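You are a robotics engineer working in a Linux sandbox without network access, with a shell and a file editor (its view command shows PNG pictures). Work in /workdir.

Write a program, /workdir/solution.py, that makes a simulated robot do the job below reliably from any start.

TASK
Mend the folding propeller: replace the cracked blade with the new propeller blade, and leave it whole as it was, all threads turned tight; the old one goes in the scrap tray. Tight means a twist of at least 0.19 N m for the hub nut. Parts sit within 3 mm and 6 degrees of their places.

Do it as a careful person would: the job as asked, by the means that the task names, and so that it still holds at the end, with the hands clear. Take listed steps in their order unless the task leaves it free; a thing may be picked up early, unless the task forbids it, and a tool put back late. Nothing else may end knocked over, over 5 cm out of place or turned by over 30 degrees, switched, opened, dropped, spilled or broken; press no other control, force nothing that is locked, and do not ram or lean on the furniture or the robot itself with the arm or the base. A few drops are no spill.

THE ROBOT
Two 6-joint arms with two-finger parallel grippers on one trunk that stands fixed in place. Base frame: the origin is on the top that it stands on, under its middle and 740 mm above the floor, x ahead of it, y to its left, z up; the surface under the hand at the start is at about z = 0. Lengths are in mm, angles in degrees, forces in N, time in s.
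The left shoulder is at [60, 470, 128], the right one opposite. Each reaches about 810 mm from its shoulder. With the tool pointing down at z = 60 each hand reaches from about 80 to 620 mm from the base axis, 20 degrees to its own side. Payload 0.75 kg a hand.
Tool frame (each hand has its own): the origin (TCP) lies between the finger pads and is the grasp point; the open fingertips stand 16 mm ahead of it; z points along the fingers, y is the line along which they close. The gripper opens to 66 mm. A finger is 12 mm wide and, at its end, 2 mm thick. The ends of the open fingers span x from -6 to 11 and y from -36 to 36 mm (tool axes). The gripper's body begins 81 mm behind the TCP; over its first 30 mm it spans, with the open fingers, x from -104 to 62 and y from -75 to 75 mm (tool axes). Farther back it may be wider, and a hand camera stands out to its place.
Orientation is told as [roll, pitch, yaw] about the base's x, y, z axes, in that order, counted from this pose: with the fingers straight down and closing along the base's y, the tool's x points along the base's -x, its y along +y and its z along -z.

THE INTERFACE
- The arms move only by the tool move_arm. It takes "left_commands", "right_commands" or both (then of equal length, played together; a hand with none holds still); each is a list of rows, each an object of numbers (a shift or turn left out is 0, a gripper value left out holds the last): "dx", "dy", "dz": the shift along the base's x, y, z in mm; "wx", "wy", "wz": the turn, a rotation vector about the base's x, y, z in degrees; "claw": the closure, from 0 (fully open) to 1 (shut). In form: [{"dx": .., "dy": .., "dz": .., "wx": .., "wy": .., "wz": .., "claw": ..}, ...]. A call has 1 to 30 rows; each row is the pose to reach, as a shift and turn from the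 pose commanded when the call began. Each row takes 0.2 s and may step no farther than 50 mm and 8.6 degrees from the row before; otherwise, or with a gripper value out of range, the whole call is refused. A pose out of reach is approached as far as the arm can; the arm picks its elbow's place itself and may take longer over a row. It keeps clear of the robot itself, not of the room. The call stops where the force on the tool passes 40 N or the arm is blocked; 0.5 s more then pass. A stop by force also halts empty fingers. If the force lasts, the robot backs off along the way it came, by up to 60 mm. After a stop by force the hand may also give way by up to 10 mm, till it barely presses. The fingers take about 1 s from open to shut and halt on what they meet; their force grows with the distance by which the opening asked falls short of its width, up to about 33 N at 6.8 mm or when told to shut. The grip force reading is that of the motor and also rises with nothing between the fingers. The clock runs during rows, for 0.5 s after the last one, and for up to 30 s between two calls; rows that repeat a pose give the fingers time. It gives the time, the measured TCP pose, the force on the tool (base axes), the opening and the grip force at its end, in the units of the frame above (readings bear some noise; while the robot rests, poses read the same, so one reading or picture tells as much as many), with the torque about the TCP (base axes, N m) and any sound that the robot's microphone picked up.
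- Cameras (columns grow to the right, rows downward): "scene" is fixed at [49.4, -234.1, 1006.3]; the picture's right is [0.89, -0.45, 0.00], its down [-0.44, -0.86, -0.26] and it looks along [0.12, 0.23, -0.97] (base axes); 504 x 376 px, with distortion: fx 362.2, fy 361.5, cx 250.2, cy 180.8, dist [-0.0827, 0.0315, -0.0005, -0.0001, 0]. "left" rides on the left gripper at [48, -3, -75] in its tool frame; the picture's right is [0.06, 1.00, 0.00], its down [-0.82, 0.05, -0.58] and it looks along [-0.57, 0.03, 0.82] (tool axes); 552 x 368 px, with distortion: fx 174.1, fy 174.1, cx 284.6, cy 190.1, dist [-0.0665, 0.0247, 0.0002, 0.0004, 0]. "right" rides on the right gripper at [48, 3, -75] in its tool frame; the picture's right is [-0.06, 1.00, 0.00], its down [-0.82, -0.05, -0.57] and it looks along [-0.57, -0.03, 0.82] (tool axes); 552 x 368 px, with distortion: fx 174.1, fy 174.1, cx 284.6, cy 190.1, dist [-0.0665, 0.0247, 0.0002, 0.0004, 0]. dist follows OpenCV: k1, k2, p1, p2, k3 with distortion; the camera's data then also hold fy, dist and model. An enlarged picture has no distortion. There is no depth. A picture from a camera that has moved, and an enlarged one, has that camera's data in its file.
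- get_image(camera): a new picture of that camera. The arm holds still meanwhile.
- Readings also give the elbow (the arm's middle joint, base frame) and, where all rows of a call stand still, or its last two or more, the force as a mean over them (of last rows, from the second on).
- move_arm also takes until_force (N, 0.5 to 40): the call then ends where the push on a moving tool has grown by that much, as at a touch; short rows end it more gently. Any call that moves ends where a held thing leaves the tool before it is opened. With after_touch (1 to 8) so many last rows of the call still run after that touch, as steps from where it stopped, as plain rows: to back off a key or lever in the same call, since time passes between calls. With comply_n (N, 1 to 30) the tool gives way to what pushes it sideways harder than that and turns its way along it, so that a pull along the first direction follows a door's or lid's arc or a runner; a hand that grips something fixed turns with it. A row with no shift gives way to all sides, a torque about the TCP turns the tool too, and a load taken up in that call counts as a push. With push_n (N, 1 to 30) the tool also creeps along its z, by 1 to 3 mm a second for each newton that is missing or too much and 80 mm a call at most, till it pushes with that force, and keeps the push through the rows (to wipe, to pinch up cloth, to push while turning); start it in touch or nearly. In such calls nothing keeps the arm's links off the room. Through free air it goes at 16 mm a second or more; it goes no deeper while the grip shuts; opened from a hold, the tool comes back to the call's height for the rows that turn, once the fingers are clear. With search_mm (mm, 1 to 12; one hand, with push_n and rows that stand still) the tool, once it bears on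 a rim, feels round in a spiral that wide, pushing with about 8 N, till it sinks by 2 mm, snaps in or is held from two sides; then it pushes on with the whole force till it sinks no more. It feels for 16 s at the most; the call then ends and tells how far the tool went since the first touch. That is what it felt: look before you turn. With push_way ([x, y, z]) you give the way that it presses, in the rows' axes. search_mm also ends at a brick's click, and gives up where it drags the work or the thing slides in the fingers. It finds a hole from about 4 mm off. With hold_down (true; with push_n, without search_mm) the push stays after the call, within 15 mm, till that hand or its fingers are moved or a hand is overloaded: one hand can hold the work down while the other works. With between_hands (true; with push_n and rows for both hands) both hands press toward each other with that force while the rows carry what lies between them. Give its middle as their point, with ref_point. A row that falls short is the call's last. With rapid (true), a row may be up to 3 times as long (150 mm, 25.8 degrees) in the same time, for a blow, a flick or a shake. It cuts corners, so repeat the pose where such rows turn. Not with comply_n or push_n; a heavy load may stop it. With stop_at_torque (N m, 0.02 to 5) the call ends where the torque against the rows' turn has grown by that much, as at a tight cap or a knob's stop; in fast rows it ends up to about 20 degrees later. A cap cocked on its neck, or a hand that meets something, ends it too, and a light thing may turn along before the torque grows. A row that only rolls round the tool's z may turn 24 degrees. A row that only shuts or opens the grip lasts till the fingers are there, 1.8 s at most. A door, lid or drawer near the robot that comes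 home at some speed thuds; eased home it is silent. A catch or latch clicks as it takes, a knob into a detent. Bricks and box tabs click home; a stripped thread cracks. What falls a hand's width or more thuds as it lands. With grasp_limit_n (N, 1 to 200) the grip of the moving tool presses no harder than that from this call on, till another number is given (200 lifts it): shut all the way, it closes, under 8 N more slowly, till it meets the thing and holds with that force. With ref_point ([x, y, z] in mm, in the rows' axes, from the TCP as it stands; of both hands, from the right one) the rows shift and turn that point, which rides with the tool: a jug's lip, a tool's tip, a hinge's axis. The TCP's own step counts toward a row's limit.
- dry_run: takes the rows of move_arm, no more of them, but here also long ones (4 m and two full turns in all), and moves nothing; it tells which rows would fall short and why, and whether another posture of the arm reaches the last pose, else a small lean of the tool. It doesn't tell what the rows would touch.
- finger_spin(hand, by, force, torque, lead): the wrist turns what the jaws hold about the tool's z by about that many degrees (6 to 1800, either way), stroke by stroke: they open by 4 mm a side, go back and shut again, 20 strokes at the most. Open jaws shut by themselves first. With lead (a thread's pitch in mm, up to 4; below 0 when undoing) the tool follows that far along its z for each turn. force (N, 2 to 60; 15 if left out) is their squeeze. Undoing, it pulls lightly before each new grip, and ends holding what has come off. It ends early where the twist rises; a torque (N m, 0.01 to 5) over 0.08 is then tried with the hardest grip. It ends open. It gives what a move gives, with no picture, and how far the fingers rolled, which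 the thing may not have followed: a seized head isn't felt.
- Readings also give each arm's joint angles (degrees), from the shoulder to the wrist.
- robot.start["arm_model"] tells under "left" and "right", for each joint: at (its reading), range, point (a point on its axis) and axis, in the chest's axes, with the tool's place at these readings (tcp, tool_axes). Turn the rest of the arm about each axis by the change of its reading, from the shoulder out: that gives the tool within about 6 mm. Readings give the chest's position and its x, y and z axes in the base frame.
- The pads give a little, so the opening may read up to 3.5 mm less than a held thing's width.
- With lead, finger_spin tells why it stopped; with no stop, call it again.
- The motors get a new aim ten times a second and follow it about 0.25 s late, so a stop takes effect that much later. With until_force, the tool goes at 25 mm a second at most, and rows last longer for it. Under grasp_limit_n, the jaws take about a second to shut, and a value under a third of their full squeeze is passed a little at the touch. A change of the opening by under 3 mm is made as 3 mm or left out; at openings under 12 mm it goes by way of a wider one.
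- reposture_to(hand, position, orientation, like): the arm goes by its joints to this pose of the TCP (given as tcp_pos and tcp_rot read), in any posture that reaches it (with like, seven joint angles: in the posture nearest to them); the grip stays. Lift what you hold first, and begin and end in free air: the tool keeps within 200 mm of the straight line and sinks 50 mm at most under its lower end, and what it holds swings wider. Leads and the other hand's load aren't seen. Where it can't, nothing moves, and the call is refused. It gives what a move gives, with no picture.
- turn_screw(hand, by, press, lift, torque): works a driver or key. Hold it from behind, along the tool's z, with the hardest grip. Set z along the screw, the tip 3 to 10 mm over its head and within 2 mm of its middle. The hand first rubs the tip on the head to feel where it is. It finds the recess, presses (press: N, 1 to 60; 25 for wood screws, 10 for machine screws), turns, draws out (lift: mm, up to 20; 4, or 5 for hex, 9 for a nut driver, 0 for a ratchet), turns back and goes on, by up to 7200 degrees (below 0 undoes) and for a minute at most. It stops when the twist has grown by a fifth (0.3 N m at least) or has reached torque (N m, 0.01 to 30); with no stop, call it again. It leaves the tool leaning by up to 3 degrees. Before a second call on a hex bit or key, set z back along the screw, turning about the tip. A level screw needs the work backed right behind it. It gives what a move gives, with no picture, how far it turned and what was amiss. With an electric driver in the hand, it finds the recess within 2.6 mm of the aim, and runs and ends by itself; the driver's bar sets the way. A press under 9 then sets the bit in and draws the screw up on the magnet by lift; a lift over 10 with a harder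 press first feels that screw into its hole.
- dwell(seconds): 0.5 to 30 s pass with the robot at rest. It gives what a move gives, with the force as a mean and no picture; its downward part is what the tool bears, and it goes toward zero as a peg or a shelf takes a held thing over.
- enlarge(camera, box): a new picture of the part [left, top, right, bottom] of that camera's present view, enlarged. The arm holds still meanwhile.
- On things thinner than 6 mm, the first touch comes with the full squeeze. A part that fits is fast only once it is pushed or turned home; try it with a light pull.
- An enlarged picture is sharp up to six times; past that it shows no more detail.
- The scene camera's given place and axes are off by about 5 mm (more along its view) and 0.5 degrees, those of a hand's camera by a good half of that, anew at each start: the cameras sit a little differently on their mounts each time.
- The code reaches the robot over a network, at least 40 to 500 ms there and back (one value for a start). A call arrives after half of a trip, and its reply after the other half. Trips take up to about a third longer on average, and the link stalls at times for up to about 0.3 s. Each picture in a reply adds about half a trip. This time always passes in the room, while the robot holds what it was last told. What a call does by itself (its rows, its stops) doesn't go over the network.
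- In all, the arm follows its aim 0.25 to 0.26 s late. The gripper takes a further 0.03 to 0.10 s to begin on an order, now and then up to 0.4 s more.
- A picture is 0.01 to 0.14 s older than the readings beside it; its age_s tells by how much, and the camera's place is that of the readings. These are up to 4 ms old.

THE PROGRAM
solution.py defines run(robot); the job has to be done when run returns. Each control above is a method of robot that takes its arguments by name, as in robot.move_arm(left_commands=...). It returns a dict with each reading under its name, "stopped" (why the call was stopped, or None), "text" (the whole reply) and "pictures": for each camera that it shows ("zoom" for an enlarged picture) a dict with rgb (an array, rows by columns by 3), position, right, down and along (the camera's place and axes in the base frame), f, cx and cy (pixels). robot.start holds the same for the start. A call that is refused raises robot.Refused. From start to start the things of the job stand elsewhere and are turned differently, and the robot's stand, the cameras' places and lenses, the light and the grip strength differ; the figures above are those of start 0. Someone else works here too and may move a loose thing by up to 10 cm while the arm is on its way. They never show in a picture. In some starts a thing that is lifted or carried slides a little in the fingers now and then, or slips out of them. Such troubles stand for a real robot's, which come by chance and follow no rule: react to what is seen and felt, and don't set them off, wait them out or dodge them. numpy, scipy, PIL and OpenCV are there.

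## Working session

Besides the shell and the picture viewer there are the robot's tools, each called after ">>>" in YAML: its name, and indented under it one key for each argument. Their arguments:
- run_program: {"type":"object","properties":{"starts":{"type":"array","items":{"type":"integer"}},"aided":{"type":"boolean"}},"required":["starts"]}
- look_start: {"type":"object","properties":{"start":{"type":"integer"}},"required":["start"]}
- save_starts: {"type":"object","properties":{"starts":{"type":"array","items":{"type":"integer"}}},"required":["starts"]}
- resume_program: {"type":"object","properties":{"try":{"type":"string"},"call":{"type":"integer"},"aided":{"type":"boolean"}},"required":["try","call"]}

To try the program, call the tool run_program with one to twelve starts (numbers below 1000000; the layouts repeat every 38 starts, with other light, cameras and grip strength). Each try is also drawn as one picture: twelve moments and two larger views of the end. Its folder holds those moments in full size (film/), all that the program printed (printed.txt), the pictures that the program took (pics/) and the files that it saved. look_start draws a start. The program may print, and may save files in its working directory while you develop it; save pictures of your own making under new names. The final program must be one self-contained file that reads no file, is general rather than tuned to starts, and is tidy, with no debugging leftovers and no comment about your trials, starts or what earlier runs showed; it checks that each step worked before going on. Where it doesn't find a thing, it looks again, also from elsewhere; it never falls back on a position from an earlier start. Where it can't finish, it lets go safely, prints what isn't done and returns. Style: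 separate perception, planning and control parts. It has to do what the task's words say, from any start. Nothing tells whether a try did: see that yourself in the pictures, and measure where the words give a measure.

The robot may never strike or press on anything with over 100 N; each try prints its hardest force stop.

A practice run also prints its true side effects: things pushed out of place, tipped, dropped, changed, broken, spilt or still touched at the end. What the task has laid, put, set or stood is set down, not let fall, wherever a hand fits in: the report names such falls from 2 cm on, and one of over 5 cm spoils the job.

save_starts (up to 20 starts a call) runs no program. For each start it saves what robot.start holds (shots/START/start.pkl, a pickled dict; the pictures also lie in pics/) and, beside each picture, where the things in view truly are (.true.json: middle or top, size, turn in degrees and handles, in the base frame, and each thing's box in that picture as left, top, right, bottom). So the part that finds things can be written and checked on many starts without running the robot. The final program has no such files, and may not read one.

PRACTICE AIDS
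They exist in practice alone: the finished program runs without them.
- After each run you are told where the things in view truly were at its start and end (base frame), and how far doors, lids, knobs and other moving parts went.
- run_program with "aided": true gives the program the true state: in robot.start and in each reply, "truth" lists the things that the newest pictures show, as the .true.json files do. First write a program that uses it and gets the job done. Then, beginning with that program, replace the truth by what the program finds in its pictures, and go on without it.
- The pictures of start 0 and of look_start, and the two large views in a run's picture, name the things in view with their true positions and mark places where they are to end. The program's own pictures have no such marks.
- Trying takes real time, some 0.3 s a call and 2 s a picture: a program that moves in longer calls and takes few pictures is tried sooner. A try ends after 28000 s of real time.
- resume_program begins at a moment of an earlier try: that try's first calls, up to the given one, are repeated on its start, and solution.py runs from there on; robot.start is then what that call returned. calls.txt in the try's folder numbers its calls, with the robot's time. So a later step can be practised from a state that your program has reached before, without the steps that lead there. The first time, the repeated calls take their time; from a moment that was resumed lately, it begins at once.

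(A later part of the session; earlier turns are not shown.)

```bash
cd /workdir; cat dev/p4_arm.py dev/p5_plan.py
```

```text
# ============================================================================
# Control: the arms
# ============================================================================

JOINT_PLAY = np.array([0.17, 1.1, 0.5, 0.17, 0.3, 0.27])
JOINT_SAG = np.array([0.0, -1.1, -0.4, 0.0, 0.0, 0.0])
JOINT_ERROR = np.array([1.0, 1.5, 1.5, 3.0, 3.0, 3.0])
STRAIGHT_ELBOW, BENT_ELBOW, EASY_BENDS = 13.0, 50.0, (10.0, 80.0, 0.0, 90.0)
FULL_OPENING = 66.0
ROW_KEYS = ("dx", "dy", "dz", "wx", "wy", "wz")
ROW_SHIFT, ROW_TURN, ROW_COUNT = 49.0, 8.5, 30


class Trouble(Exception):
    """A step did not work."""


class Chain:
    """An arm's kinematics, from the robot's own description."""

    def __init__(self, model, chest):
        self.used = [k for k, axis in enumerate(model["axis"]) if norm(axis) > 0.5]
        self.at = np.array(model["at"])[self.used]
        self.low, self.high = np.array(model["range"], float)[self.used].T
        self.low[2] = STRAIGHT_ELBOW
        self.points = np.array(model["point"])[self.used] + chest
        self.axes = unit(np.array(model["axis"])[self.used])
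        axes = Rotation.from_matrix(np.array(model["tool_axes"]).T).as_matrix()
        self.tool = pose(np.array(model["tcp"]) + chest, axes)
        self.shoulder = self.points[1]

    def forward(self, joints):
        """The tool's pose and its change for one degree of each joint."""
        link, points, axes = np.eye(4), [], []
        for point, axis, rotation in zip(self.points, self.axes, turn(self.axes * (joints - self.at)[:, None])):
            points.append(carry(link, point))
            axes.append(link[:3, :3] @ axis)
            link = link @ pose(point - rotation @ point, rotation)
        tool, axes = link @ self.tool, np.array(axes)
        return tool, np.vstack([np.radians(np.cross(axes, tool[:3, 3] - points).T), axes.T])

    def solve(self, goal, joints):
        """The joint angles for a pose, from a nearby posture; None where it is out of reach."""
        for _ in range(40):
            joints = np.clip(joints, self.low, self.high)
            tool, slopes = self.forward(joints)
            miss = gap(goal, tool)
            if norm(miss) < 0.003:
                return joints
            step = np.linalg.solve(slopes.T @ slopes + 1e-4 * np.eye(6), slopes.T @ miss)
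            joints = joints + step / max(1.0, np.abs(step).max() / 15)
        return None

    def reach(self, goal):
        """The joint angles for a pose, wherever the arm is now; None where it is out of reach."""
        swing = wrap(bearing(goal[:3, 3] - self.shoulder) - bearing(self.tool[:3, 3] - self.shoulder))
        twist = wrap(yaw_of(goal) - yaw_of(self.tool) - swing)
        return self.solve(goal, wrap(np.r_[self.at[0] + swing * self.axes[0, 2], EASY_BENDS,
                                           self.at[5] + twist * self.axes[5, 2]]))


class Link:
    """The robot and its newest readings."""

    def __init__(self, robot):
        self.robot, self.readings = robot, robot.start
        self.gains = {camera: camera_gain(picture) for camera, picture in robot.start["pictures"].items()}

    def call(self, name, **arguments):
        try:
            reply = getattr(self.robot, name)(**arguments)
        except self.robot.Refused as refusal:
            raise Trouble(f"{name} was refused: {refusal}") from refusal
        if "left_tcp_pos" in reply:
            self.readings = reply
        return reply

    def look(self, camera):
        return View(self.call("get_image", camera=camera)["pictures"][camera], self.gains[camera])

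    def look_closer(self, camera, wide, points):
        """An enlarged view of the part of a wide view that holds these points."""
        spots = wide.pixels(np.asarray(points, float))
        low, high = spots.min(0), spots.max(0)
        half = wide.size / 2 * np.clip(((high - low) / wide.size).max(), 1 / 6, 0.9)
        middle = np.clip((low + high) / 2, half, wide.size - half)
        box = [int(v) for v in (*(middle - half), *(middle + half))]
        view = View(self.call("enlarge", camera=camera, box=box)["pictures"]["zoom"], self.gains[camera])
        view.camera = wide.camera
        return view


class Arm:
    """Moves one hand by its true pose, allowing for the joints' play and for the errors of their readings."""

    def __init__(self, link, side):
        self.link, self.side = link, side
        self.sign = 1 if side == "left" else -1
        self.chain = Chain(link.readings["arm_model"][side], np.array(link.readings["chest position"]))
        self.sag, self.joint_error, self.tool_error = JOINT_SAG, np.zeros(6), np.zeros(6)
        self.aim = self.mount = None

    def reading(self, name):
        return self.link.readings[f"{self.side}_{name}"]

    @property
    def read_pose(self):
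        rotation = Rotation.from_euler("xyz", self.reading("tcp_rot"), degrees=True).as_matrix()
        return pose(self.reading("tcp_pos"), rotation @ FINGERS_DOWN)

    @property
    def joints(self):
        rough = np.array(self.reading("joint angles"))[self.chain.used]
        fine = self.chain.solve(self.read_pose, rough)
        return rough if fine is None else fine

    @property
    def pose(self):
        return stepped(self.chain.forward(self.joints + self.joint_error)[0], self.tool_error)

    @property
    def opening(self):
        return self.reading("gripper_width")

    def set_true_pose(self, true):
        """Takes a measured pose of the tool as the truth, and puts the readings' error down to the joints."""
        joints = self.joints
        tool, slopes = self.chain.forward(joints)
        scale = np.array([2.0, 2.0, 2.0, 0.3, 0.3, 0.3])
        slopes = slopes / scale[:, None]
        self.joint_error = np.linalg.solve(slopes.T @ slopes + np.diag(JOINT_ERROR ** -2.0),
                                           slopes.T @ (gap(true, tool) / scale))
        self.tool_error = gap(true, self.chain.forward(joints + self.joint_error)[0])

    def joints_along(self, poses):
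        """The joint readings at which the tool is truly at these poses."""
        joints, path = self.joints + self.joint_error, []
        for goal in poses:
            joints = self.chain.solve(stepped(goal, -self.tool_error), joints)
            if joints is None:
                raise Trouble(f"the {self.side} hand cannot reach {np.round(goal[:3, 3])}")
            path.append(joints - self.joint_error)
        return path

    def anchor(self):
        """Commands outright the aim that keeps the hand where it is, so that the aim is known from here on.

        An arm that is stretched nearly straight is bent first, since it could not be steered from there."""
        joints, posture = self.joints + self.sag, np.array(self.reading("joint angles"))
        if joints[2] < STRAIGHT_ELBOW + 6:
            joints = joints + (BENT_ELBOW - joints[2]) * np.array([0, -0.56, 1, 0, -0.44, 0])
        self.aim, posture[self.chain.used] = self.chain.forward(joints)[0], joints
        angles = Rotation.from_matrix(self.aim[:3, :3] @ FINGERS_DOWN).as_euler("xyz", degrees=True)
        self.link.call("reposture_to", hand=self.side, position=self.aim[:3, 3].tolist(),
                       orientation=angles.tolist(), like=posture.tolist())

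    def row(self, aim, opening=None):
        row = dict(zip(ROW_KEYS, map(float, gap(aim, self.aim))))
        return row if opening is None else {**row, "claw": float(1 - min(opening / FULL_OPENING, 1))}

    def send(self, aims, openings=None, **options):
        """Commands these poses, and these openings of the jaws, one a row."""
        rows = [self.row(*step) for step in zip(aims, openings or [None] * len(aims))]
        reply = self.link.call("move_arm", **{f"{self.side}_commands": rows}, **options)
        if reply["stopped"] or "out of reach" in reply["text"]:
            self.anchor()
            raise Trouble(f"the {self.side} arm did not get there: {reply['stopped'] or 'out of reach'}")
        self.aim = aims[-1]

    def play(self, path, free=True):
        """Follows a path of joint readings. Each joint's aim leads it by its play, in the way it has to go.

        A free move, one that touches nothing, also shows how far the joints sag under their aims."""
        start = previous = self.joints
        aimed = self.chain.solve(self.aim, start)
        lead, aims = np.zeros(6) if aimed is None else aimed - start - self.sag, []
        for joints in path:
            limit = np.maximum(JOINT_PLAY, np.abs(lead) * (lead * (joints - previous) >= 0))
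            lead = np.clip(lead + (joints - previous) * JOINT_PLAY / 0.04, -limit, limit)
            aims.append(self.chain.forward(joints + self.sag + lead)[0])
            previous = joints
        aims = line_through([self.aim, *aims], ROW_SHIFT, ROW_TURN)[1:]
        for piece in np.array_split(aims, int(np.ceil(len(aims) / ROW_COUNT))):
            self.send(piece)
        if free:
            now = self.joints
            lead = lead + previous - now
            slid = (np.abs(now - start) > 0.25) & (np.abs(previous - start) > 0.1) & (lead * (now - start) > 0)
            limit = JOINT_PLAY * np.where(slid, 1.15, 2.0)
            sag = self.sag + lead - np.clip(lead, -limit, limit)
            if np.abs(sag - JOINT_SAG).max() > 3:
                self.anchor()
                raise Trouble(f"the {self.side} arm is held back")
            self.sag = sag

    def move(self, *goals, pace=25.0, free=True):
        """Goes through the poses in straight lines, at pace mm a row, and eases into the last one."""
        poses = line_through([self.pose, *goals], pace, min(6.0, pace / 2))
        poses.insert(-1, stepped(poses[-1], gap(poses[-2], poses[-1]) / 4))
        self.play(self.joints_along(poses[1:]), free)

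    def settle(self, goal, within=0.6, point=(0, 0, 16), angle=0.6, tries=6):
        """Nudges the joints till a point of the tool is where the goal has it. Tells whether it got there."""
        point = pose(point)
        allowed = np.array([within, within, 1.5 * within, angle, angle, angle])
        for attempt in range(tries + 1):
            now = self.pose
            miss = gap(goal @ point, now @ point) / allowed
            if max(norm(miss[:2]), abs(miss[2]), norm(miss[3:5]), abs(miss[5])) < 1:
                return True
            if attempt == tries:
                return False
            joints = self.joints
            slopes = self.chain.forward(joints + self.joint_error)[1]
            slopes[:3] += np.radians(np.cross(slopes[3:].T, now[:3, :3] @ point[:3, 3]).T)
            self.play([joints + fewest_joints(slopes / allowed[:, None], miss)])

    def slack_aim(self, goal=None):
        """The aim that lies in the middle of the joints' play, with the tool at the goal or where it is."""
        joints = self.joints if goal is None else self.joints_along([goal])[0]
        return self.chain.forward(joints + self.sag)[0]

    def open_to(self, opening):
        self.send([self.aim], [opening])

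    def shut(self, force=200):
        self.send([self.aim] * 2, [0.0] * 2, grasp_limit_n=force)

    def look(self):
        view = self.link.look(self.side)
        if self.mount is None:
            self.mount = inverse(self.read_pose) @ view.camera
        view.camera = self.pose @ self.mount
        return view

    def hide_fingers(self, view):
        for edge in finger_edges(max(self.opening, 0.0)):
            spots = view.pixels(carry(view.camera @ inverse(self.mount), edge))
            far = [spots[k] + 900 * unit(spots[k] - spots[j]) for k, j in ((0, 1), (-1, -2))]
            view.hide(np.vstack([spots, far]), margin=1 + view.focal[0] / 300)

    def gauge_camera(self, wide):
        """Measures how the camera sits on the hand, by the fingers in a view."""
        edges = finger_edges(self.opening)
        tool = wide.camera @ inverse(self.mount)
        views = [wide, self.link.look_closer(self.side, wide, carry(tool, np.vstack(edges)))]
        found = fit([view.within(tool) for view in views], [Contour(edge, "dark", "light", 0.7) for edge in edges],
                    pose(), [3, 3, 3, 0.3, 0.3, 0.3], 8)
        log('mount', gap(found.pose, pose()), found.support, found.count); keep('mount', views[1].within(tool), ([Contour(edge, "dark", "light", 0.7) for edge in edges], found.pose))  #DBG
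        if found.support > 0.35:
            self.mount = inverse(found.pose) @ self.mount
            wide.camera = tool @ self.mount
        return found.support > 0.35


def fewest_joints(slopes, miss):
    """A joint step that takes most of the miss away and stirs as few joints as it can: each may stick or jump."""
    scatter = np.sum((slopes * np.array([0.07, 0.15, 0.13, 0.07, 0.09, 0.09])) ** 2, 0)
    best_cost, best = np.inf, None
    for choice in range(1, 64):
        used = [k for k in range(6) if choice >> k & 1]
        step = np.zeros(6)
        step[used] = np.linalg.lstsq(slopes[:, used], miss, rcond=None)[0]
        cost = norm(slopes @ step - miss) ** 2 + 0.5 * scatter[used].sum() + 0.02 * norm(step) ** 2
        if cost < best_cost:
            best_cost, best = cost, step
    return best



# ============================================================================
# Planning: which hand takes a part and how, by which way, and to where
# ============================================================================

CARRY_HEIGHT, EASY_REACH, MOST_EFFORT = 135.0, 440.0, 15.0
PAD, FINGERTIP = np.array([3.5, 0.0, 14.0]), np.array([4.0, 0.0, 16.0])
HAND_OUTLINE = np.array([(x, side * y, -81.0) for side in (1, -1) for x, y in
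                         [(-104, 0), (-98, 35), (-55, 62), (-25, 75), (25, 75), (62, 45), (80, 0)]])
# Sections of a finger: its z in the tool, its ends in x, and its thickness.
FINGER_SECTIONS = [(16, -1, 9, 2), (6, -5, 10, 8), (-4, -8, 12, 14), (-24, -14, 16, 22), (-50, -20, 20, 32)]
# A round part that is let go at this tilt rocks onto its base.
ROCKING_TILT = 24.0


def hand_points(opening):
    """Points on the fingers, at this opening, and on the gripper's body."""
    fingers = [(x, side * (opening / 2 + out), z) for z, *ends, thick in FINGER_SECTIONS
               for x in ends for out in (0, thick) for side in (1, -1)]
    return np.vstack([fingers, HAND_OUTLINE])


def strain(arm, tool):
    """How near the ends of its joints' ranges an arm is at a pose: 0 at ease, infinite out of reach."""
    joints = arm.chain.reach(tool)
    if joints is None:
        return np.inf
    return (max(55 - joints[2], 0) ** 2 / 100 + max(25 - joints[4], 0) ** 2 / 20
            + max(abs(joints[5]) - 120, 0) ** 2 / 200)


def effort(arm, tool):
    """The strain at a pose and above it."""
    return (strain(arm, tool) + strain(arm, at_height(tool, CARRY_HEIGHT))) / 2


def within_reach(arm, tool):
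    """The pose itself or, near the end of the arm's reach, that pose with the fingers leaning outward."""
    axis = unit(np.cross(tool[:3, 3] - arm.chain.shoulder, Z))
    for lean in range(0, 31, 3):
        leaning = stepped(tool, np.r_[0, 0, 0, lean * axis])
        joints = arm.chain.reach(leaning)
        if joints is not None and joints[2] > 18:
            return leaning
    return tool


def facing(part, place, yaw):
    """Of the poses in which a part looks the same, the one nearest to this yaw; on its side, the one with y level."""
    if part.on_side(place) and not part.period:
        return pose(place[:3, 3], turn(bearing(place[:3, 2]) * Z) @ turn(tilt_of(place) * Y))
    twist = yaw - yaw_of(place)
    return place @ flat_pose((0, 0, 0), twist - (wrap(twist, part.period) if part.period else 0))


def grips(part):
    """The tool's poses on a part, each with a price.

    A blade may be taken from either end, and at a slant. A part on its side is taken with the tool leaning
    towards its top."""
    if part.on_side(part.pose):
        middle, tilt = min(part.points[:, 2].max() / 2, 14.0) * Z, tilt_of(part.pose)
        half = (tilt - ROCKING_TILT) / 2
        return [(price, pose(middle, turn((lean - tilt) * Y)) @ tool_pose((0, 0, 0), flip) @ pose(3 * Z - PAD))
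                for price, lean, flip in ((0, half - 5, 0), (0, half + 5, 180), (60, 0, 0), (60, 0, 180))]
    upright = tool_pose(part.grip)
    if not part.is_blade:
        return [(0.0, upright)]
    return [(flip / 180 + slant / 5, upright @ pose(PAD, turn(flip * Z) @ turn(-slant * Y)) @ pose(-PAD))
            for flip in (0, 180) for slant in (0, 8, 15)]


def clash(bench, relief, tool, opening):
    """How deep the hand would reach into the job's things or into the robot itself."""
    points = carry(tool, hand_points(opening))
    return bench.room.clash(relief, points) + 3 * bench.room.into_robot(points)


def crowding(bench, part, tool):
    """How much room the hand and its open fingers lack round a part on the table."""
    feet = np.array([(0, side * (part.width / 2 + out), 16) for side in (-1, 1) for out in (14, 26)])
    lack = np.maximum(5 - bench.space(carry(tool, feet), part), 0).sum()
    return lack + bench.room.intrusion(carry(tool, HAND_OUTLINE)) / 4


def plan_grip(arms, bench, part, places):
    """The arm and the grip that most easily take a part and, if they can, bring it to one of the places.

    Also gives the part's pose as that grip counts it. Of equally good arms, the first is chosen."""
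    options, relief = [], bench.relief(part)
    for rank, arm in enumerate(arms):
        yaw = yaw_of(bench.stand) + arm.home_yaw
        for twist in (0,) if part.mounted or part.is_blade else (0, 45, -45, 90, -90, 180):
            start = facing(part, part.pose, yaw + twist)
            for price, grip in grips(part):
                price += 0 if part.is_blade else 3 * rank + abs(twist) / 15
                price += effort(arm, start @ grip)
                if not part.mounted:
                    price += crowding(bench, part, start @ grip) + 3 * clash(bench, relief, start @ grip, part.width + 20)
                price += min([MOST_EFFORT] + [effort(arm, facing(part, place, yaw) @ grip) for place in places])
                options.append((price, arm, grip, start))
    price, arm, grip, start = min(options, key=lambda option: option[0])
    log('grip', part.name, arm.side, six(grip), six(start), price)  #DBG
    if np.isinf(price):
        raise Trouble(f"no hand can reach the {part.name}")
    return arm, grip, start


def plan_route(arm, room, start, goal, load):
    """The price and the waypoints of the clearest level way between two poses; load is in the tool's frame."""
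    first, last = arm.chain.reach(start), arm.chain.reach(goal)
    if first is None or last is None:
        return np.inf, [goal]
    midway = arm.chain.forward((first + last) / 2)[0][:3, :3]
    if norm(gap(goal, start)[3:]) < 120:
        midway = stepped(start, gap(goal, start) / 2)[:3, :3]
    a, b = start[:3, 3], goal[:3, 3]
    outline, options = np.vstack([HAND_OUTLINE, load]), []
    for corner in ((a + b) / 2, np.r_[a[0], b[1:]], np.r_[b[0], a[1], b[2]]):
        for route in ([pose(corner, midway), goal],
                      [pose(a, midway), pose(a, goal[:3, :3]), pose(corner, goal[:3, :3]), goal],
                      [pose(corner, start[:3, :3]), pose(b, start[:3, :3]), pose(b, midway), goal]):
            line = line_through([start, *route], 20, 8)
            price = len(line) / 10 + room.intrusion(np.vstack([carry(tool, outline) for tool in line]))
            options.append((price + max(strain(arm, tool) for tool in [*line[::4], *route]), route))
    return min(options, key=lambda option: option[0])


def plan_drag(arm, bench, part):
    """The tool's pose with its shut fingers on a flat part, and the shift that draws the part out into the open."""
    relief, ends = bench.relief(part), (45, 130) if part.is_blade else (-13, 13)
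    tools = [tool_pose(carry(part.pose, (x, 0, part.sight)), yaw_of(bench.stand) + arm.home_yaw) @ pose(-FINGERTIP)
             for x in np.linspace(*ends, 4)]
    tool = min(tools, key=lambda tool: 10 * clash(bench, relief, tool, 0) - abs((inverse(bench.stand) @ tool)[0, 3]))
    outline = carry(part.pose, part.footprint)

    def price(shift):
        blocked = sum(bench.room.lookup(relief, outline + share * shift).mean() + clash(
            bench, relief, shifted(tool, share * shift), 0) for share in (0.25, 0.5, 0.75, 1.0))
        return blocked + strain(arm, shifted(tool, shift)) - np.minimum(bench.space(outline + shift, part), 35).mean()

    shift = min(ring(60, 0, count=16), key=price)
    log('drag', six(tool), shift)  #DBG
    return tool, shift


def plan_topple(arm, bench, part):
    """The tool's pose with its shut fingers beside a flat part that stands on edge, and the shift that fells it."""
    relief, middle = bench.relief(part), carry(part.pose, part.points.mean(0))
    across, yaw = unit(part.pose[:3, 2] * (1, 1, 0)), yaw_of(bench.stand) + arm.home_yaw
    pushes = [(tool_pose(middle - 22 * way + 6 * Z, yaw) @ pose(-FINGERTIP), 36 * way) for way in (across, -across)]

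    def price(push):
        tool, shift = push
        hindrance = clash(bench, relief, tool, 0) + clash(bench, relief, shifted(tool, shift), 0)
        return 3 * hindrance - min(bench.space((middle + shift)[None], part)[0], 35)

    log('topple', six(min(pushes, key=price)[0]), min(pushes, key=price)[1])  #DBG
    return min(pushes, key=price)


def resting_poses(arm):
    """The poses about a point on the table in which an arm can leave its load.

    A part that it took lying on its side is brought so near upright that it rocks onto its base, or else is laid
    down again another way round."""
    part, slant = arm.load, 180 - tilt_of(arm.held)
    if part.period or slant < 30:
        return [flat_pose((0, 0, 0), yaw_of(tool_pose((0, 0, 0), arm.home_yaw) @ arm.held))]
    if slant > tilt_of(part.toppled) - 15:
        outward = bearing(arm.pose[:3, 3] - arm.chain.shoulder)
        return [flat_pose((0, 0, 0), outward + yaw) @ part.toppled for yaw in (135, 180, 225)]
    tipped = pose(part.width / 2 * np.sin(np.radians(ROCKING_TILT)) * Z, turn(ROCKING_TILT * Y))
    return [flat_pose((0, 0, 0), yaw) @ tipped for yaw in range(0, 360, 45)]


def plan_parking(arm, taker, bench):
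    """A pose for an arm's load on the bare table: near the stand, clear of the rest, and easy for the taker to reach."""
    part, grip, relief = arm.load, inverse(arm.held), bench.relief(arm.load)
    spine = np.outer(np.linspace(*np.sort(part.points[:, 0])[[0, -1]] + (13, -13), 7), X)
    parked = [other.pose[:2, 3] for other in bench.others(part) if not other.mounted]
    options = []
    for x, y, resting in product((*range(-150, -80, 15), *range(90, 220, 15)), range(-240, 241, 20), resting_poses(arm)):
        place = bench.stand @ shifted(resting, (x, y, 0))
        space = bench.space(carry(place, spine), part).min()
        if space > 35 and all(norm(place[:2, 3] - other) > 78 for other in parked):
            swept = np.vstack([carry(tool, HAND_OUTLINE) for tool in line_through([arm.pose, place @ grip], 20, 8)])
            stretch = max(norm(gap(place, pose(taker.chain.shoulder))[:2]) - EASY_REACH, 0)
            price = np.hypot(x, y) / 20 + max(48 - space, 0) / 2 + stretch / 10 + bench.room.intrusion(swept)
            options.append((price + 3 * clash(bench, relief, place @ grip, part.width + 16), place))
    options = [(price + effort(arm, place @ grip), place) for price, place in options]
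    price, place = min(options, key=lambda option: option[0], default=(np.inf, None))
    if np.isinf(price):
        raise Trouble(f"there is no room to put the {part.name} down")
    log('parking', part.name, six(inverse(bench.stand) @ place), six(place)[:2], price)  #DBG
    return place


def tray_places(tray):
    """The two poses in which a blade lies along the middle of the tray."""
    return [tray @ flat_pose(TRAY_FLOOR * Z, yaw) @ pose(-BLADE_MIDDLE * X) for yaw in (0, 180)]
```

```bash
cd /workdir; cat dev/p6_skills.py
```

```text
# ============================================================================
# Control: what a hand can do
# ============================================================================

HUB_OUTLINE = lathe([(33, 38), (14, 85)])
FINGERTIPS = np.array([(-1.2, 0, 16), (9.0, 0, 16)])
STROKE = 143.0
DOUBLE_STROKE_LEAD = 2 * STROKE / 360 * THREAD_PITCH
# Twists as the wrist reads them, in N m; its own friction adds about 0.05.
SNUG_TWIST, ENOUGH_TWIST, FULL_TWIST = 0.16, 0.29, 0.34


class Hand(Arm):
    """An arm with its camera at the bench. 'load' is the part that it holds, 'held' that part's pose in the tool."""

    def __init__(self, link, side, bench):
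        super().__init__(link, side)
        self.bench, self.load, self.held = bench, None, None
        self.home_yaw = -90.0 * self.sign
        self.rest_pose = tool_pose((330, 470 * self.sign, 270))

    # --- Seeing ---

    def see(self, *close):
        """A wide view, and an enlarged one of each set of points."""
        wide = self.look()
        views = [wide] + [self.link.look_closer(self.side, wide, points) for points in close]
        for view in views:
            self.hide_fingers(view)
        return views

    def past_load(self, view):
        for body in self.load.bodies if self.load else []:
            view = view.without(carry(self.load_pose, body))
        return view

    def take_bearing(self, views, guess=None):
        """Corrects the hand's pose, and the views' cameras, by the stand's landmarks."""
        stand, shape = self.bench.stand, self.bench.landmarks()
        clear = [self.past_load(view) for view in views]
        near, far = ([3, 3, 3, 1, 1, 1], 5), ([15, 15, 15, 4, 4, 4], 14)
        for spread, reach in (near, far) if guess is None else (far,):
            found = fit(clear, shape, stand if guess is None else guess, spread, reach)
            log('bearing', gap(stand @ inverse(found.pose) @ self.pose, self.pose), found.support, found.count, found.doubt); keep('bearing', clear[-1], (shape, found.pose))  #DBG
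            if found.count > 70 and found.support > 0.3:
                correction = stand @ inverse(found.pose)
                self.set_true_pose(correction @ self.pose)
                for view in views:
                    view.camera = correction @ view.camera
                return
        raise Trouble(f"the {self.side} hand does not see the stand")

    @property
    def load_pose(self):
        return self.pose @ self.held

    def has_grip(self):
        return -4.0 < self.opening - self.load.width < 3.0

    def check_grip(self):
        if not self.has_grip():
            raise Trouble(f"the {self.load.name} is not in the fingers")

    def measure_load(self, views):
        """Measures how the part lies in the fingers. A turn in them counts only where it is plainly seen."""
        self.check_grip()
        views = [view.within(self.pose) for view in views]
        found = self.load.fit(views, self.held, [3, 1, 3, 1, 4 if self.load.period else 1.5, 1], 5)
        if found.doubt[4] > max(0.45, abs(gap(found.pose, self.held)[4]) / 5):
            log('   unsure', gap(found.pose, self.held), found.support, found.doubt[4])  #DBG
            found = self.load.fit(views, self.held, [3, 1, 3, 0.3, 0.3, 0.3], 5)
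        log('load', self.load.name, six(found.pose), gap(found.pose, self.held), found.support, found.count, found.doubt); keep('load', views[-1], (self.load.shape, found.pose)); truth(self.load.name)  #DBG
        if found.support < 0.2:
            raise Trouble(f"the {self.load.name} is not seen in the fingers")
        self.held = found.pose

    def load_outline(self):
        return carry(self.load_pose, self.load.bodies[0])

    def study_hub(self):
        """Takes a close bearing at the hub, and measures the load if there is one."""
        outline = carry(self.bench.stand, HUB_OUTLINE)
        views = self.see(np.vstack([outline, self.load_outline()]) if self.load else outline)
        if self.load:
            self.measure_load(views)
        self.take_bearing(views)
        return views

    def measure_seat(self, part, views, *heights):
        """A part's pose on the stand, if it is on its pin or shaft near one of these heights; else None."""
        seat = self.bench.stand @ part.seat
        fits = [part.fit(views, at_height(seat, height), [0.3, 0.3, 4, 0.7, 0.7, 2], 5) for height in heights]
        found = max(fits, key=lambda found: found.count)
        log('seat', part.name, heights, gap(found.pose, at_height(seat, 0)), found.support, found.count); keep('seat', views[-1], (part.shape, found.pose))  #DBG
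        return found.pose if found.support > 0.2 and norm(gap(found.pose, seat)[:2]) < 2.5 else None

    def spot(self, part):
        """Finds a part below the hand, near where it was. Tells whether it has kept its place."""
        part.lost = True
        found = self.bench.find(self.see()[0], part, part.pose[:3, 3], 170 if part.is_blade else 130, part.fallen)
        if found is None:
            raise Trouble(f"the {part.name} is not where it was")
        was, part.pose, part.lost = part.pose, facing(part, found, yaw_of(part.pose)), False
        return norm(gap(part.pose, was)[:2]) < 20 and norm(gap(part.pose, was)[3:]) < 15

    def look_over(self, part):
        self.open_to(FULL_OPENING)
        middle = carry(part.pose, part.points.mean(0))
        self.travel(within_reach(self, tool_pose((*middle[:2], CARRY_HEIGHT + 20), self.home_yaw)))
        self.spot(part)

    def look_on_stand(self, part):
        """Tells whether a part is on its pin or shaft, and notes how high."""
        self.open_to(FULL_OPENING)
        self.travel(within_reach(self, self.over_stand(0, part.seat[1, 3], CARRY_HEIGHT + 10)))
        self.take_bearing(self.see())
        views = self.study_hub()
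        place = self.measure_seat(part, views, *np.arange(part.seat[2, 3], part.mouth, 6.0))
        if place is None or place[2, 3] > part.mouth:
            return False
        if part.period:
            miss = gap(part.fit(views, place, [4, 4, 8, 8, 8, 4], 10).pose, self.bench.stand @ part.seat)
            log('on stand', miss)  #DBG
            if norm(miss[:2]) > 2.5 or norm(miss[3:]) > 4:
                return False
        self.bench.mount(part, max(place[2, 3], part.seat[2, 3]))
        return True

    # --- Going about ---

    def travel(self, goal, height=CARRY_HEIGHT):
        """Rises clear of the things on the table, goes over the goal by the clearest way, and sinks to it."""
        start = self.pose
        if norm(gap(goal, start)[:2]) < 15 and norm(gap(goal, start)[3:]) < 20:
            return self.move(goal, pace=12)
        ends = [within_reach(self, at_height(p, max(p[2, 3], height))) for p in (start, goal)]
        route = plan_route(self, self.bench.room, *ends, self.load_points())[1] if self.bench.room else ends[1:]
        self.move(ends[0], *route, goal)

    def load_points(self):
        return carry(self.held, self.load.points[::6]) if self.load else np.zeros((0, 3))

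    def retire(self):
        if norm(gap(self.rest_pose, self.pose)[:3]) > 40:
            self.travel(self.rest_pose)

    def over_stand(self, x, y, z):
        return self.bench.stand @ tool_pose((x, y, z), self.home_yaw)

    def come_free(self):
        """After a trouble: keeps a load that is free and firmly held, else opens; then rises straight up."""
        self.anchor()
        part = self.load
        if part and (part.mounted or not self.has_grip()):
            self.load, part.lost, part.fallen = None, True, True
            part.pose = self.pose @ self.held
        if not self.load and self.opening < FULL_OPENING - 4:
            self.open_to(max(self.opening, part.width if part else 0) + 14)
        if self.pose[2, 3] < CARRY_HEIGHT - 5:
            self.move(within_reach(self, at_height(self.pose, CARRY_HEIGHT)), pace=4, free=False)

    # --- Taking and leaving ---

    def grasp(self, part, grip):
        """Comes down on a part from close above and shuts the fingers on it."""
        goal = part.pose @ grip
        self.move(shifted(goal, 12 * Z), pace=10)
        self.settle(shifted(goal, 12 * Z), 1.5, angle=1.0, tries=2)
        self.move(goal, pace=4)
        self.settle(goal, 1.0, angle=1.0, tries=4)
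        self.close_on(part)

    def close_on(self, part):
        self.send([self.slack_aim()])
        self.load, self.held = part, inverse(self.pose) @ part.pose
        self.shut()
        self.held = inverse(self.pose) @ part.pose
        self.held[1, 3] = 0.0
        st(self, 'shut on ' + part.name)  #DBG
        self.check_grip()

    def release(self):
        """Opens the fingers round the load, and notes where it was left."""
        part = self.load
        part.pose, self.load = self.load_pose, None
        self.send([self.slack_aim()])
        self.open_to(part.width + 16)
        self.move(shifted(self.pose, 35 * Z), pace=8)

    def take_from_stand(self, part, grip):
        self.open_to(part.width + 18)
        above = shifted(part.pose @ grip, 32 * Z)
        self.travel(at_height(above, max(above[2, 3], CARRY_HEIGHT)))
        self.take_bearing(self.see())
        self.move(above, pace=12)
        self.study_hub()
        self.grasp(part, grip)
        self.lift_off()

    def lift_off(self):
        """Draws the load straight up, off its pin or shaft."""
        part = self.load
        self.move(shifted(self.pose, (part.tip + 9 - self.load_pose[2, 3]) * Z), pace=3, free=False)
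        st(self, 'lifted')  #DBG
        part.mounted = False
        self.study_hub()
        if self.load_pose[2, 3] < part.tip - 2:
            raise Trouble(f"the {part.name} did not come off")

    def take_from_table(self, part, grip):
        """Takes a loose part, unless it turns out to lie elsewhere; then it only notes the new place."""
        self.open_to(FULL_OPENING)
        self.travel(shifted(part.pose @ grip, 65 * Z))
        if not self.spot(part):
            return
        part.lost = True
        self.open_to(part.width + 20)
        self.move(shifted(part.pose @ grip, 30 * Z), pace=10)
        views = self.see(carry(part.pose, 1.6 * part.bodies[0]))
        found = part.fit(views, part.pose, [5, 5, 4, 5, 5, 4] if tilt_of(part.pose) > 4 else [4, 4, 3, 1.5, 1.5, 3], 7)
        log('close', part.name, six(found.pose), gap(found.pose, part.pose), found.support, found.count, found.doubt); keep('close', views[-1], (part.shape, found.pose))  #DBG
        if found.support < 0.4:
            raise Trouble(f"the {part.name} is not where it was")
        part.pose = facing(part, found.pose, yaw_of(part.pose))
        self.grasp(part, grip)
        part.lost = part.fallen = False
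        self.move(shifted(self.pose, 20 * Z), pace=5, free=False)
        self.measure_load(self.see(self.load_outline()))

    def drag(self, part, tool, shift):
        """Draws or pushes a flat part over the table with the tips of the shut fingers."""
        part.lost = True
        self.shut()
        self.travel(shifted(tool, 15 * Z))
        self.settle(shifted(tool, 15 * Z), 1.5, angle=1.5, tries=2)
        self.move(shifted(tool, -5 * Z), pace=3, free=False)
        st(self, 'drag from'); truth(part.name.split()[-1])  #DBG
        self.move(shifted(tool, shift - 5 * Z), pace=4, free=False)
        st(self, 'drag to'); truth(part.name.split()[-1])  #DBG
        self.move(shifted(tool, shift + 30 * Z), pace=6, free=False)
        part.pose = shifted(part.pose, shift)

    def holds_askew(self):
        return not self.load.period and tilt_of(self.held) < 150

    def can_bring(self, places):
        return any(effort(self, place @ inverse(self.held)) < MOST_EFFORT for place in places)

    def put_down(self, place):
        """Lowers the load till it, or else the fingertips, rest on what is under this pose."""
        self.travel(shifted(place, 25 * Z) @ inverse(self.held))
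        self.measure_load(self.see(self.load_outline()))
        goal = place @ inverse(self.held)
        floor, tips = carry(place, self.load.points)[:, 2].min(), carry(goal, FINGERTIPS)[:, 2].min()
        goal = shifted(goal, max(floor - tips, 0) * Z)
        self.move(shifted(goal, 6 * Z), pace=8)
        self.move(shifted(goal, -2.5 * Z), pace=2.5, free=False)
        st(self, 'down')  #DBG
        self.check_grip()
        self.release()

    def spot_tray(self):
        """Carries the blade to beside the tray, where it does not hide it. Tells where the tray is, or None."""
        start, tray = at_height(self.pose, CARRY_HEIGHT), self.bench.tray
        goals = [at_height(place @ pose((-55, side, 0)) @ inverse(self.held), CARRY_HEIGHT)
                 for place in tray_places(tray) if self.can_bring([place]) for side in (-70, 70)]
        if not goals:
            raise Trouble("the scrap tray is out of reach")
        self.travel(min(goals, key=lambda goal: plan_route(self, self.bench.room, start, goal, self.load_points())[0]))
        return find_tray(self.past_load(self.see()[0]), tray[:3, 3], 130)

    # --- Fitting ---

    def holding_at(self, height, offset=(0, 0)):
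        """The tool's pose that has the load over its seat, with its underside at this height."""
        seat = shifted(at_height(self.load.seat, height), (*offset, 0))
        return self.bench.stand @ seat @ inverse(self.held)

    def load_miss(self, height, offset=(0, 0)):
        return gap(self.holding_at(height, offset) @ self.held, self.load_pose)

    def line_up(self, height, offset):
        for _ in range(4):
            self.settle(self.holding_at(height, offset), 0.4, self.held[:3, 3], 0.8)
            self.study_hub()
            miss = self.load_miss(height, offset)
            log('line up', miss)  #DBG
            if norm(miss[:2]) < (0.9 if self.load.is_blade else 0.6) and abs(miss[2]) < 2 and norm(miss[3:]) < 2:
                return

    def slide_on(self):
        """Brings the load over its pin or shaft, and some millimetres down it."""
        part = self.load
        self.travel(self.holding_at(SHAFT_TOP + 14))
        self.study_hub()
        for height in np.arange(part.mouth + 6, SHAFT_TOP + 8, 14.0)[:2][::-1]:
            self.move(self.holding_at(height), pace=6)
            self.study_hub()
        for offset in [(0, 0), (0, 0), (0, 1), (0, -1), (1, 0), (-1, 0)]:
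            self.move(self.holding_at(part.mouth + 3, offset), pace=2)
            self.line_up(part.mouth + 3, offset)
            self.move(self.holding_at(part.mouth - 5.5, offset), pace=1.2, free=False)
            self.study_hub()
            miss = self.load_miss(part.mouth)
            st(self, 'slid'); log('   miss', miss)  #DBG
            if miss[2] > 2.2 and norm(miss[:2]) < 3:
                return
            self.move(self.holding_at(part.mouth + 4), pace=2, free=False)
        raise Trouble(f"the {part.name} does not go on")

    def press_home(self, height, most):
        """Pushes the load down to this height, aiming up to 'most' mm beyond it."""
        for beyond in np.arange(2, most + 1, 3):
            self.move(self.holding_at(height - beyond), pace=2, free=False)
            st(self, 'pressed'); log('   miss', self.load_miss(height))  #DBG
            self.check_grip()
            if self.load_pose[2, 3] < height + 1.2 and (most < 10 or self.link.readings.get("heard")):
                return
        if self.load_pose[2, 3] > height + 2.5:
            raise Trouble(f"the {self.load.name} does not go down to its seat")

    def check_seat(self, part, height, slack):
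        """Makes sure that a part that was let go sits at this height, within the slack, and points the right way."""
        part.lost = True
        place = self.measure_seat(part, self.study_hub(), height)
        if place is None or abs(place[2, 3] - height) > slack or abs(gap(place, self.bench.stand @ part.seat)[5]) > 4:
            raise Trouble(f"the {part.name} is not on its seat")
        self.bench.mount(part, height)
        part.lost = False

    # --- Turning the nut ---

    def nut_grip(self, rise=0.0):
        return self.over_stand(0, 0, self.nut_height + self.bench.nut.grip[2] + rise)

    @property
    def nut_height(self):
        return self.bench.nut.pose[2, 3]

    def rolled(self, aim, angle):
        """An aim with the wrist rolled this far, in the way in which it has room."""
        return aim @ flat_pose((0, 0, 0), -self.sign * angle)

    def straddle_nut(self):
        """Puts the open fingers round the nut, on its axis."""
        self.open_to(self.bench.nut.width + 18)
        self.travel(self.nut_grip(30))
        self.study_hub()
        self.move(self.nut_grip(1), pace=5)
        self.follow_nut(0.0)

    def follow_nut(self, rise):
        """Measures the nut's height, which has changed by about this much, and brings the fingers level with it."""
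        nut = self.bench.nut
        place = self.measure_seat(nut, self.study_hub(), np.clip(self.nut_height + rise, NUT_SEAT, THREAD_START))
        if place is None:
            raise Trouble("the hub nut is not seen on the shaft")
        self.bench.mount(nut, place[2, 3])
        self.settle(self.nut_grip(), 2.0, angle=1.2, tries=3)

    def spin_nut(self, way):
        """Two quick strokes on the nut; way is +1 to undo it, -1 to run it down. Tells how far it rose."""
        start, opened = self.nut_height, self.bench.nut.width + 10
        aim = self.slack_aim(self.nut_grip(way * DOUBLE_STROKE_LEAD / 2))
        self.send([aim])
        out = [self.rolled(aim, STROKE * k / 6) for k in range(7)]
        shut_out = way == self.sign
        aims = out + out[::-1] if shut_out else out[1:] + out[::-1] + out[:1]
        openings = [0.0] * 7 + [opened] * 7 if shut_out else [opened] * 6 + [0.0] * 7 + [opened]
        self.send(aims * 2, openings * 2)
        st(self, 'strokes')  #DBG
        self.follow_nut(way * DOUBLE_STROKE_LEAD)
        return self.nut_height - start

    def twist_nut(self):
        """One slow clockwise stroke, which ends once the nut is tight. Tells the hardest twist that it held."""
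        opened, aim = self.bench.nut.width + 10, self.slack_aim(self.nut_grip())
        start, end = (STROKE, 0.0) if self.sign > 0 else (0.0, STROKE)
        self.send([aim] + [self.rolled(aim, start * k / 6) for k in range(1, 7)], [opened] * 7)
        self.shut()
        angle, twists = start, [0.0, 0.0]
        while angle != end and min(twists[-2:]) < FULL_TWIST:
            step = 14.0 if max(twists[-2:]) < SNUG_TWIST else 4.0 if twists[-1] < FULL_TWIST else 1.0
            angle += np.clip(end - angle, -step, step)
            self.send([self.rolled(aim, angle)] * 2)
            twists.append(self.reading("torque")[2])
            if max(twists) > ENOUGH_TWIST and max(twists[-3:]) < max(twists) - 0.05:
                break
        log('twists', np.array(twists), 'w', self.opening)  #DBG
        self.open_to(opened)
        self.send([self.rolled(aim, angle * k / 6) for k in range(5, -1, -1)])
        self.follow_nut(-abs(angle - start) / 360 * THREAD_PITCH)
        return max(map(min, zip(twists, twists[1:])))

    def unscrew(self):
        self.straddle_nut()
        for _ in range(14):
            if self.spin_nut(1) < DOUBLE_STROKE_LEAD / 2 and self.nut_height > THREAD_START - 1.2:
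                return
        raise Trouble("the hub nut does not come loose")

    def screw_tight(self):
        self.straddle_nut()
        for _ in range(14):
            if self.nut_height < NUT_SEAT + 1.1:
                break
            self.spin_nut(-1)
        else:
            raise Trouble("the hub nut does not run down")
        for _ in range(6):
            if self.twist_nut() > ENOUGH_TWIST and self.nut_height < NUT_SEAT + 1.0:
                return
        raise Trouble("the hub nut does not come tight")
```

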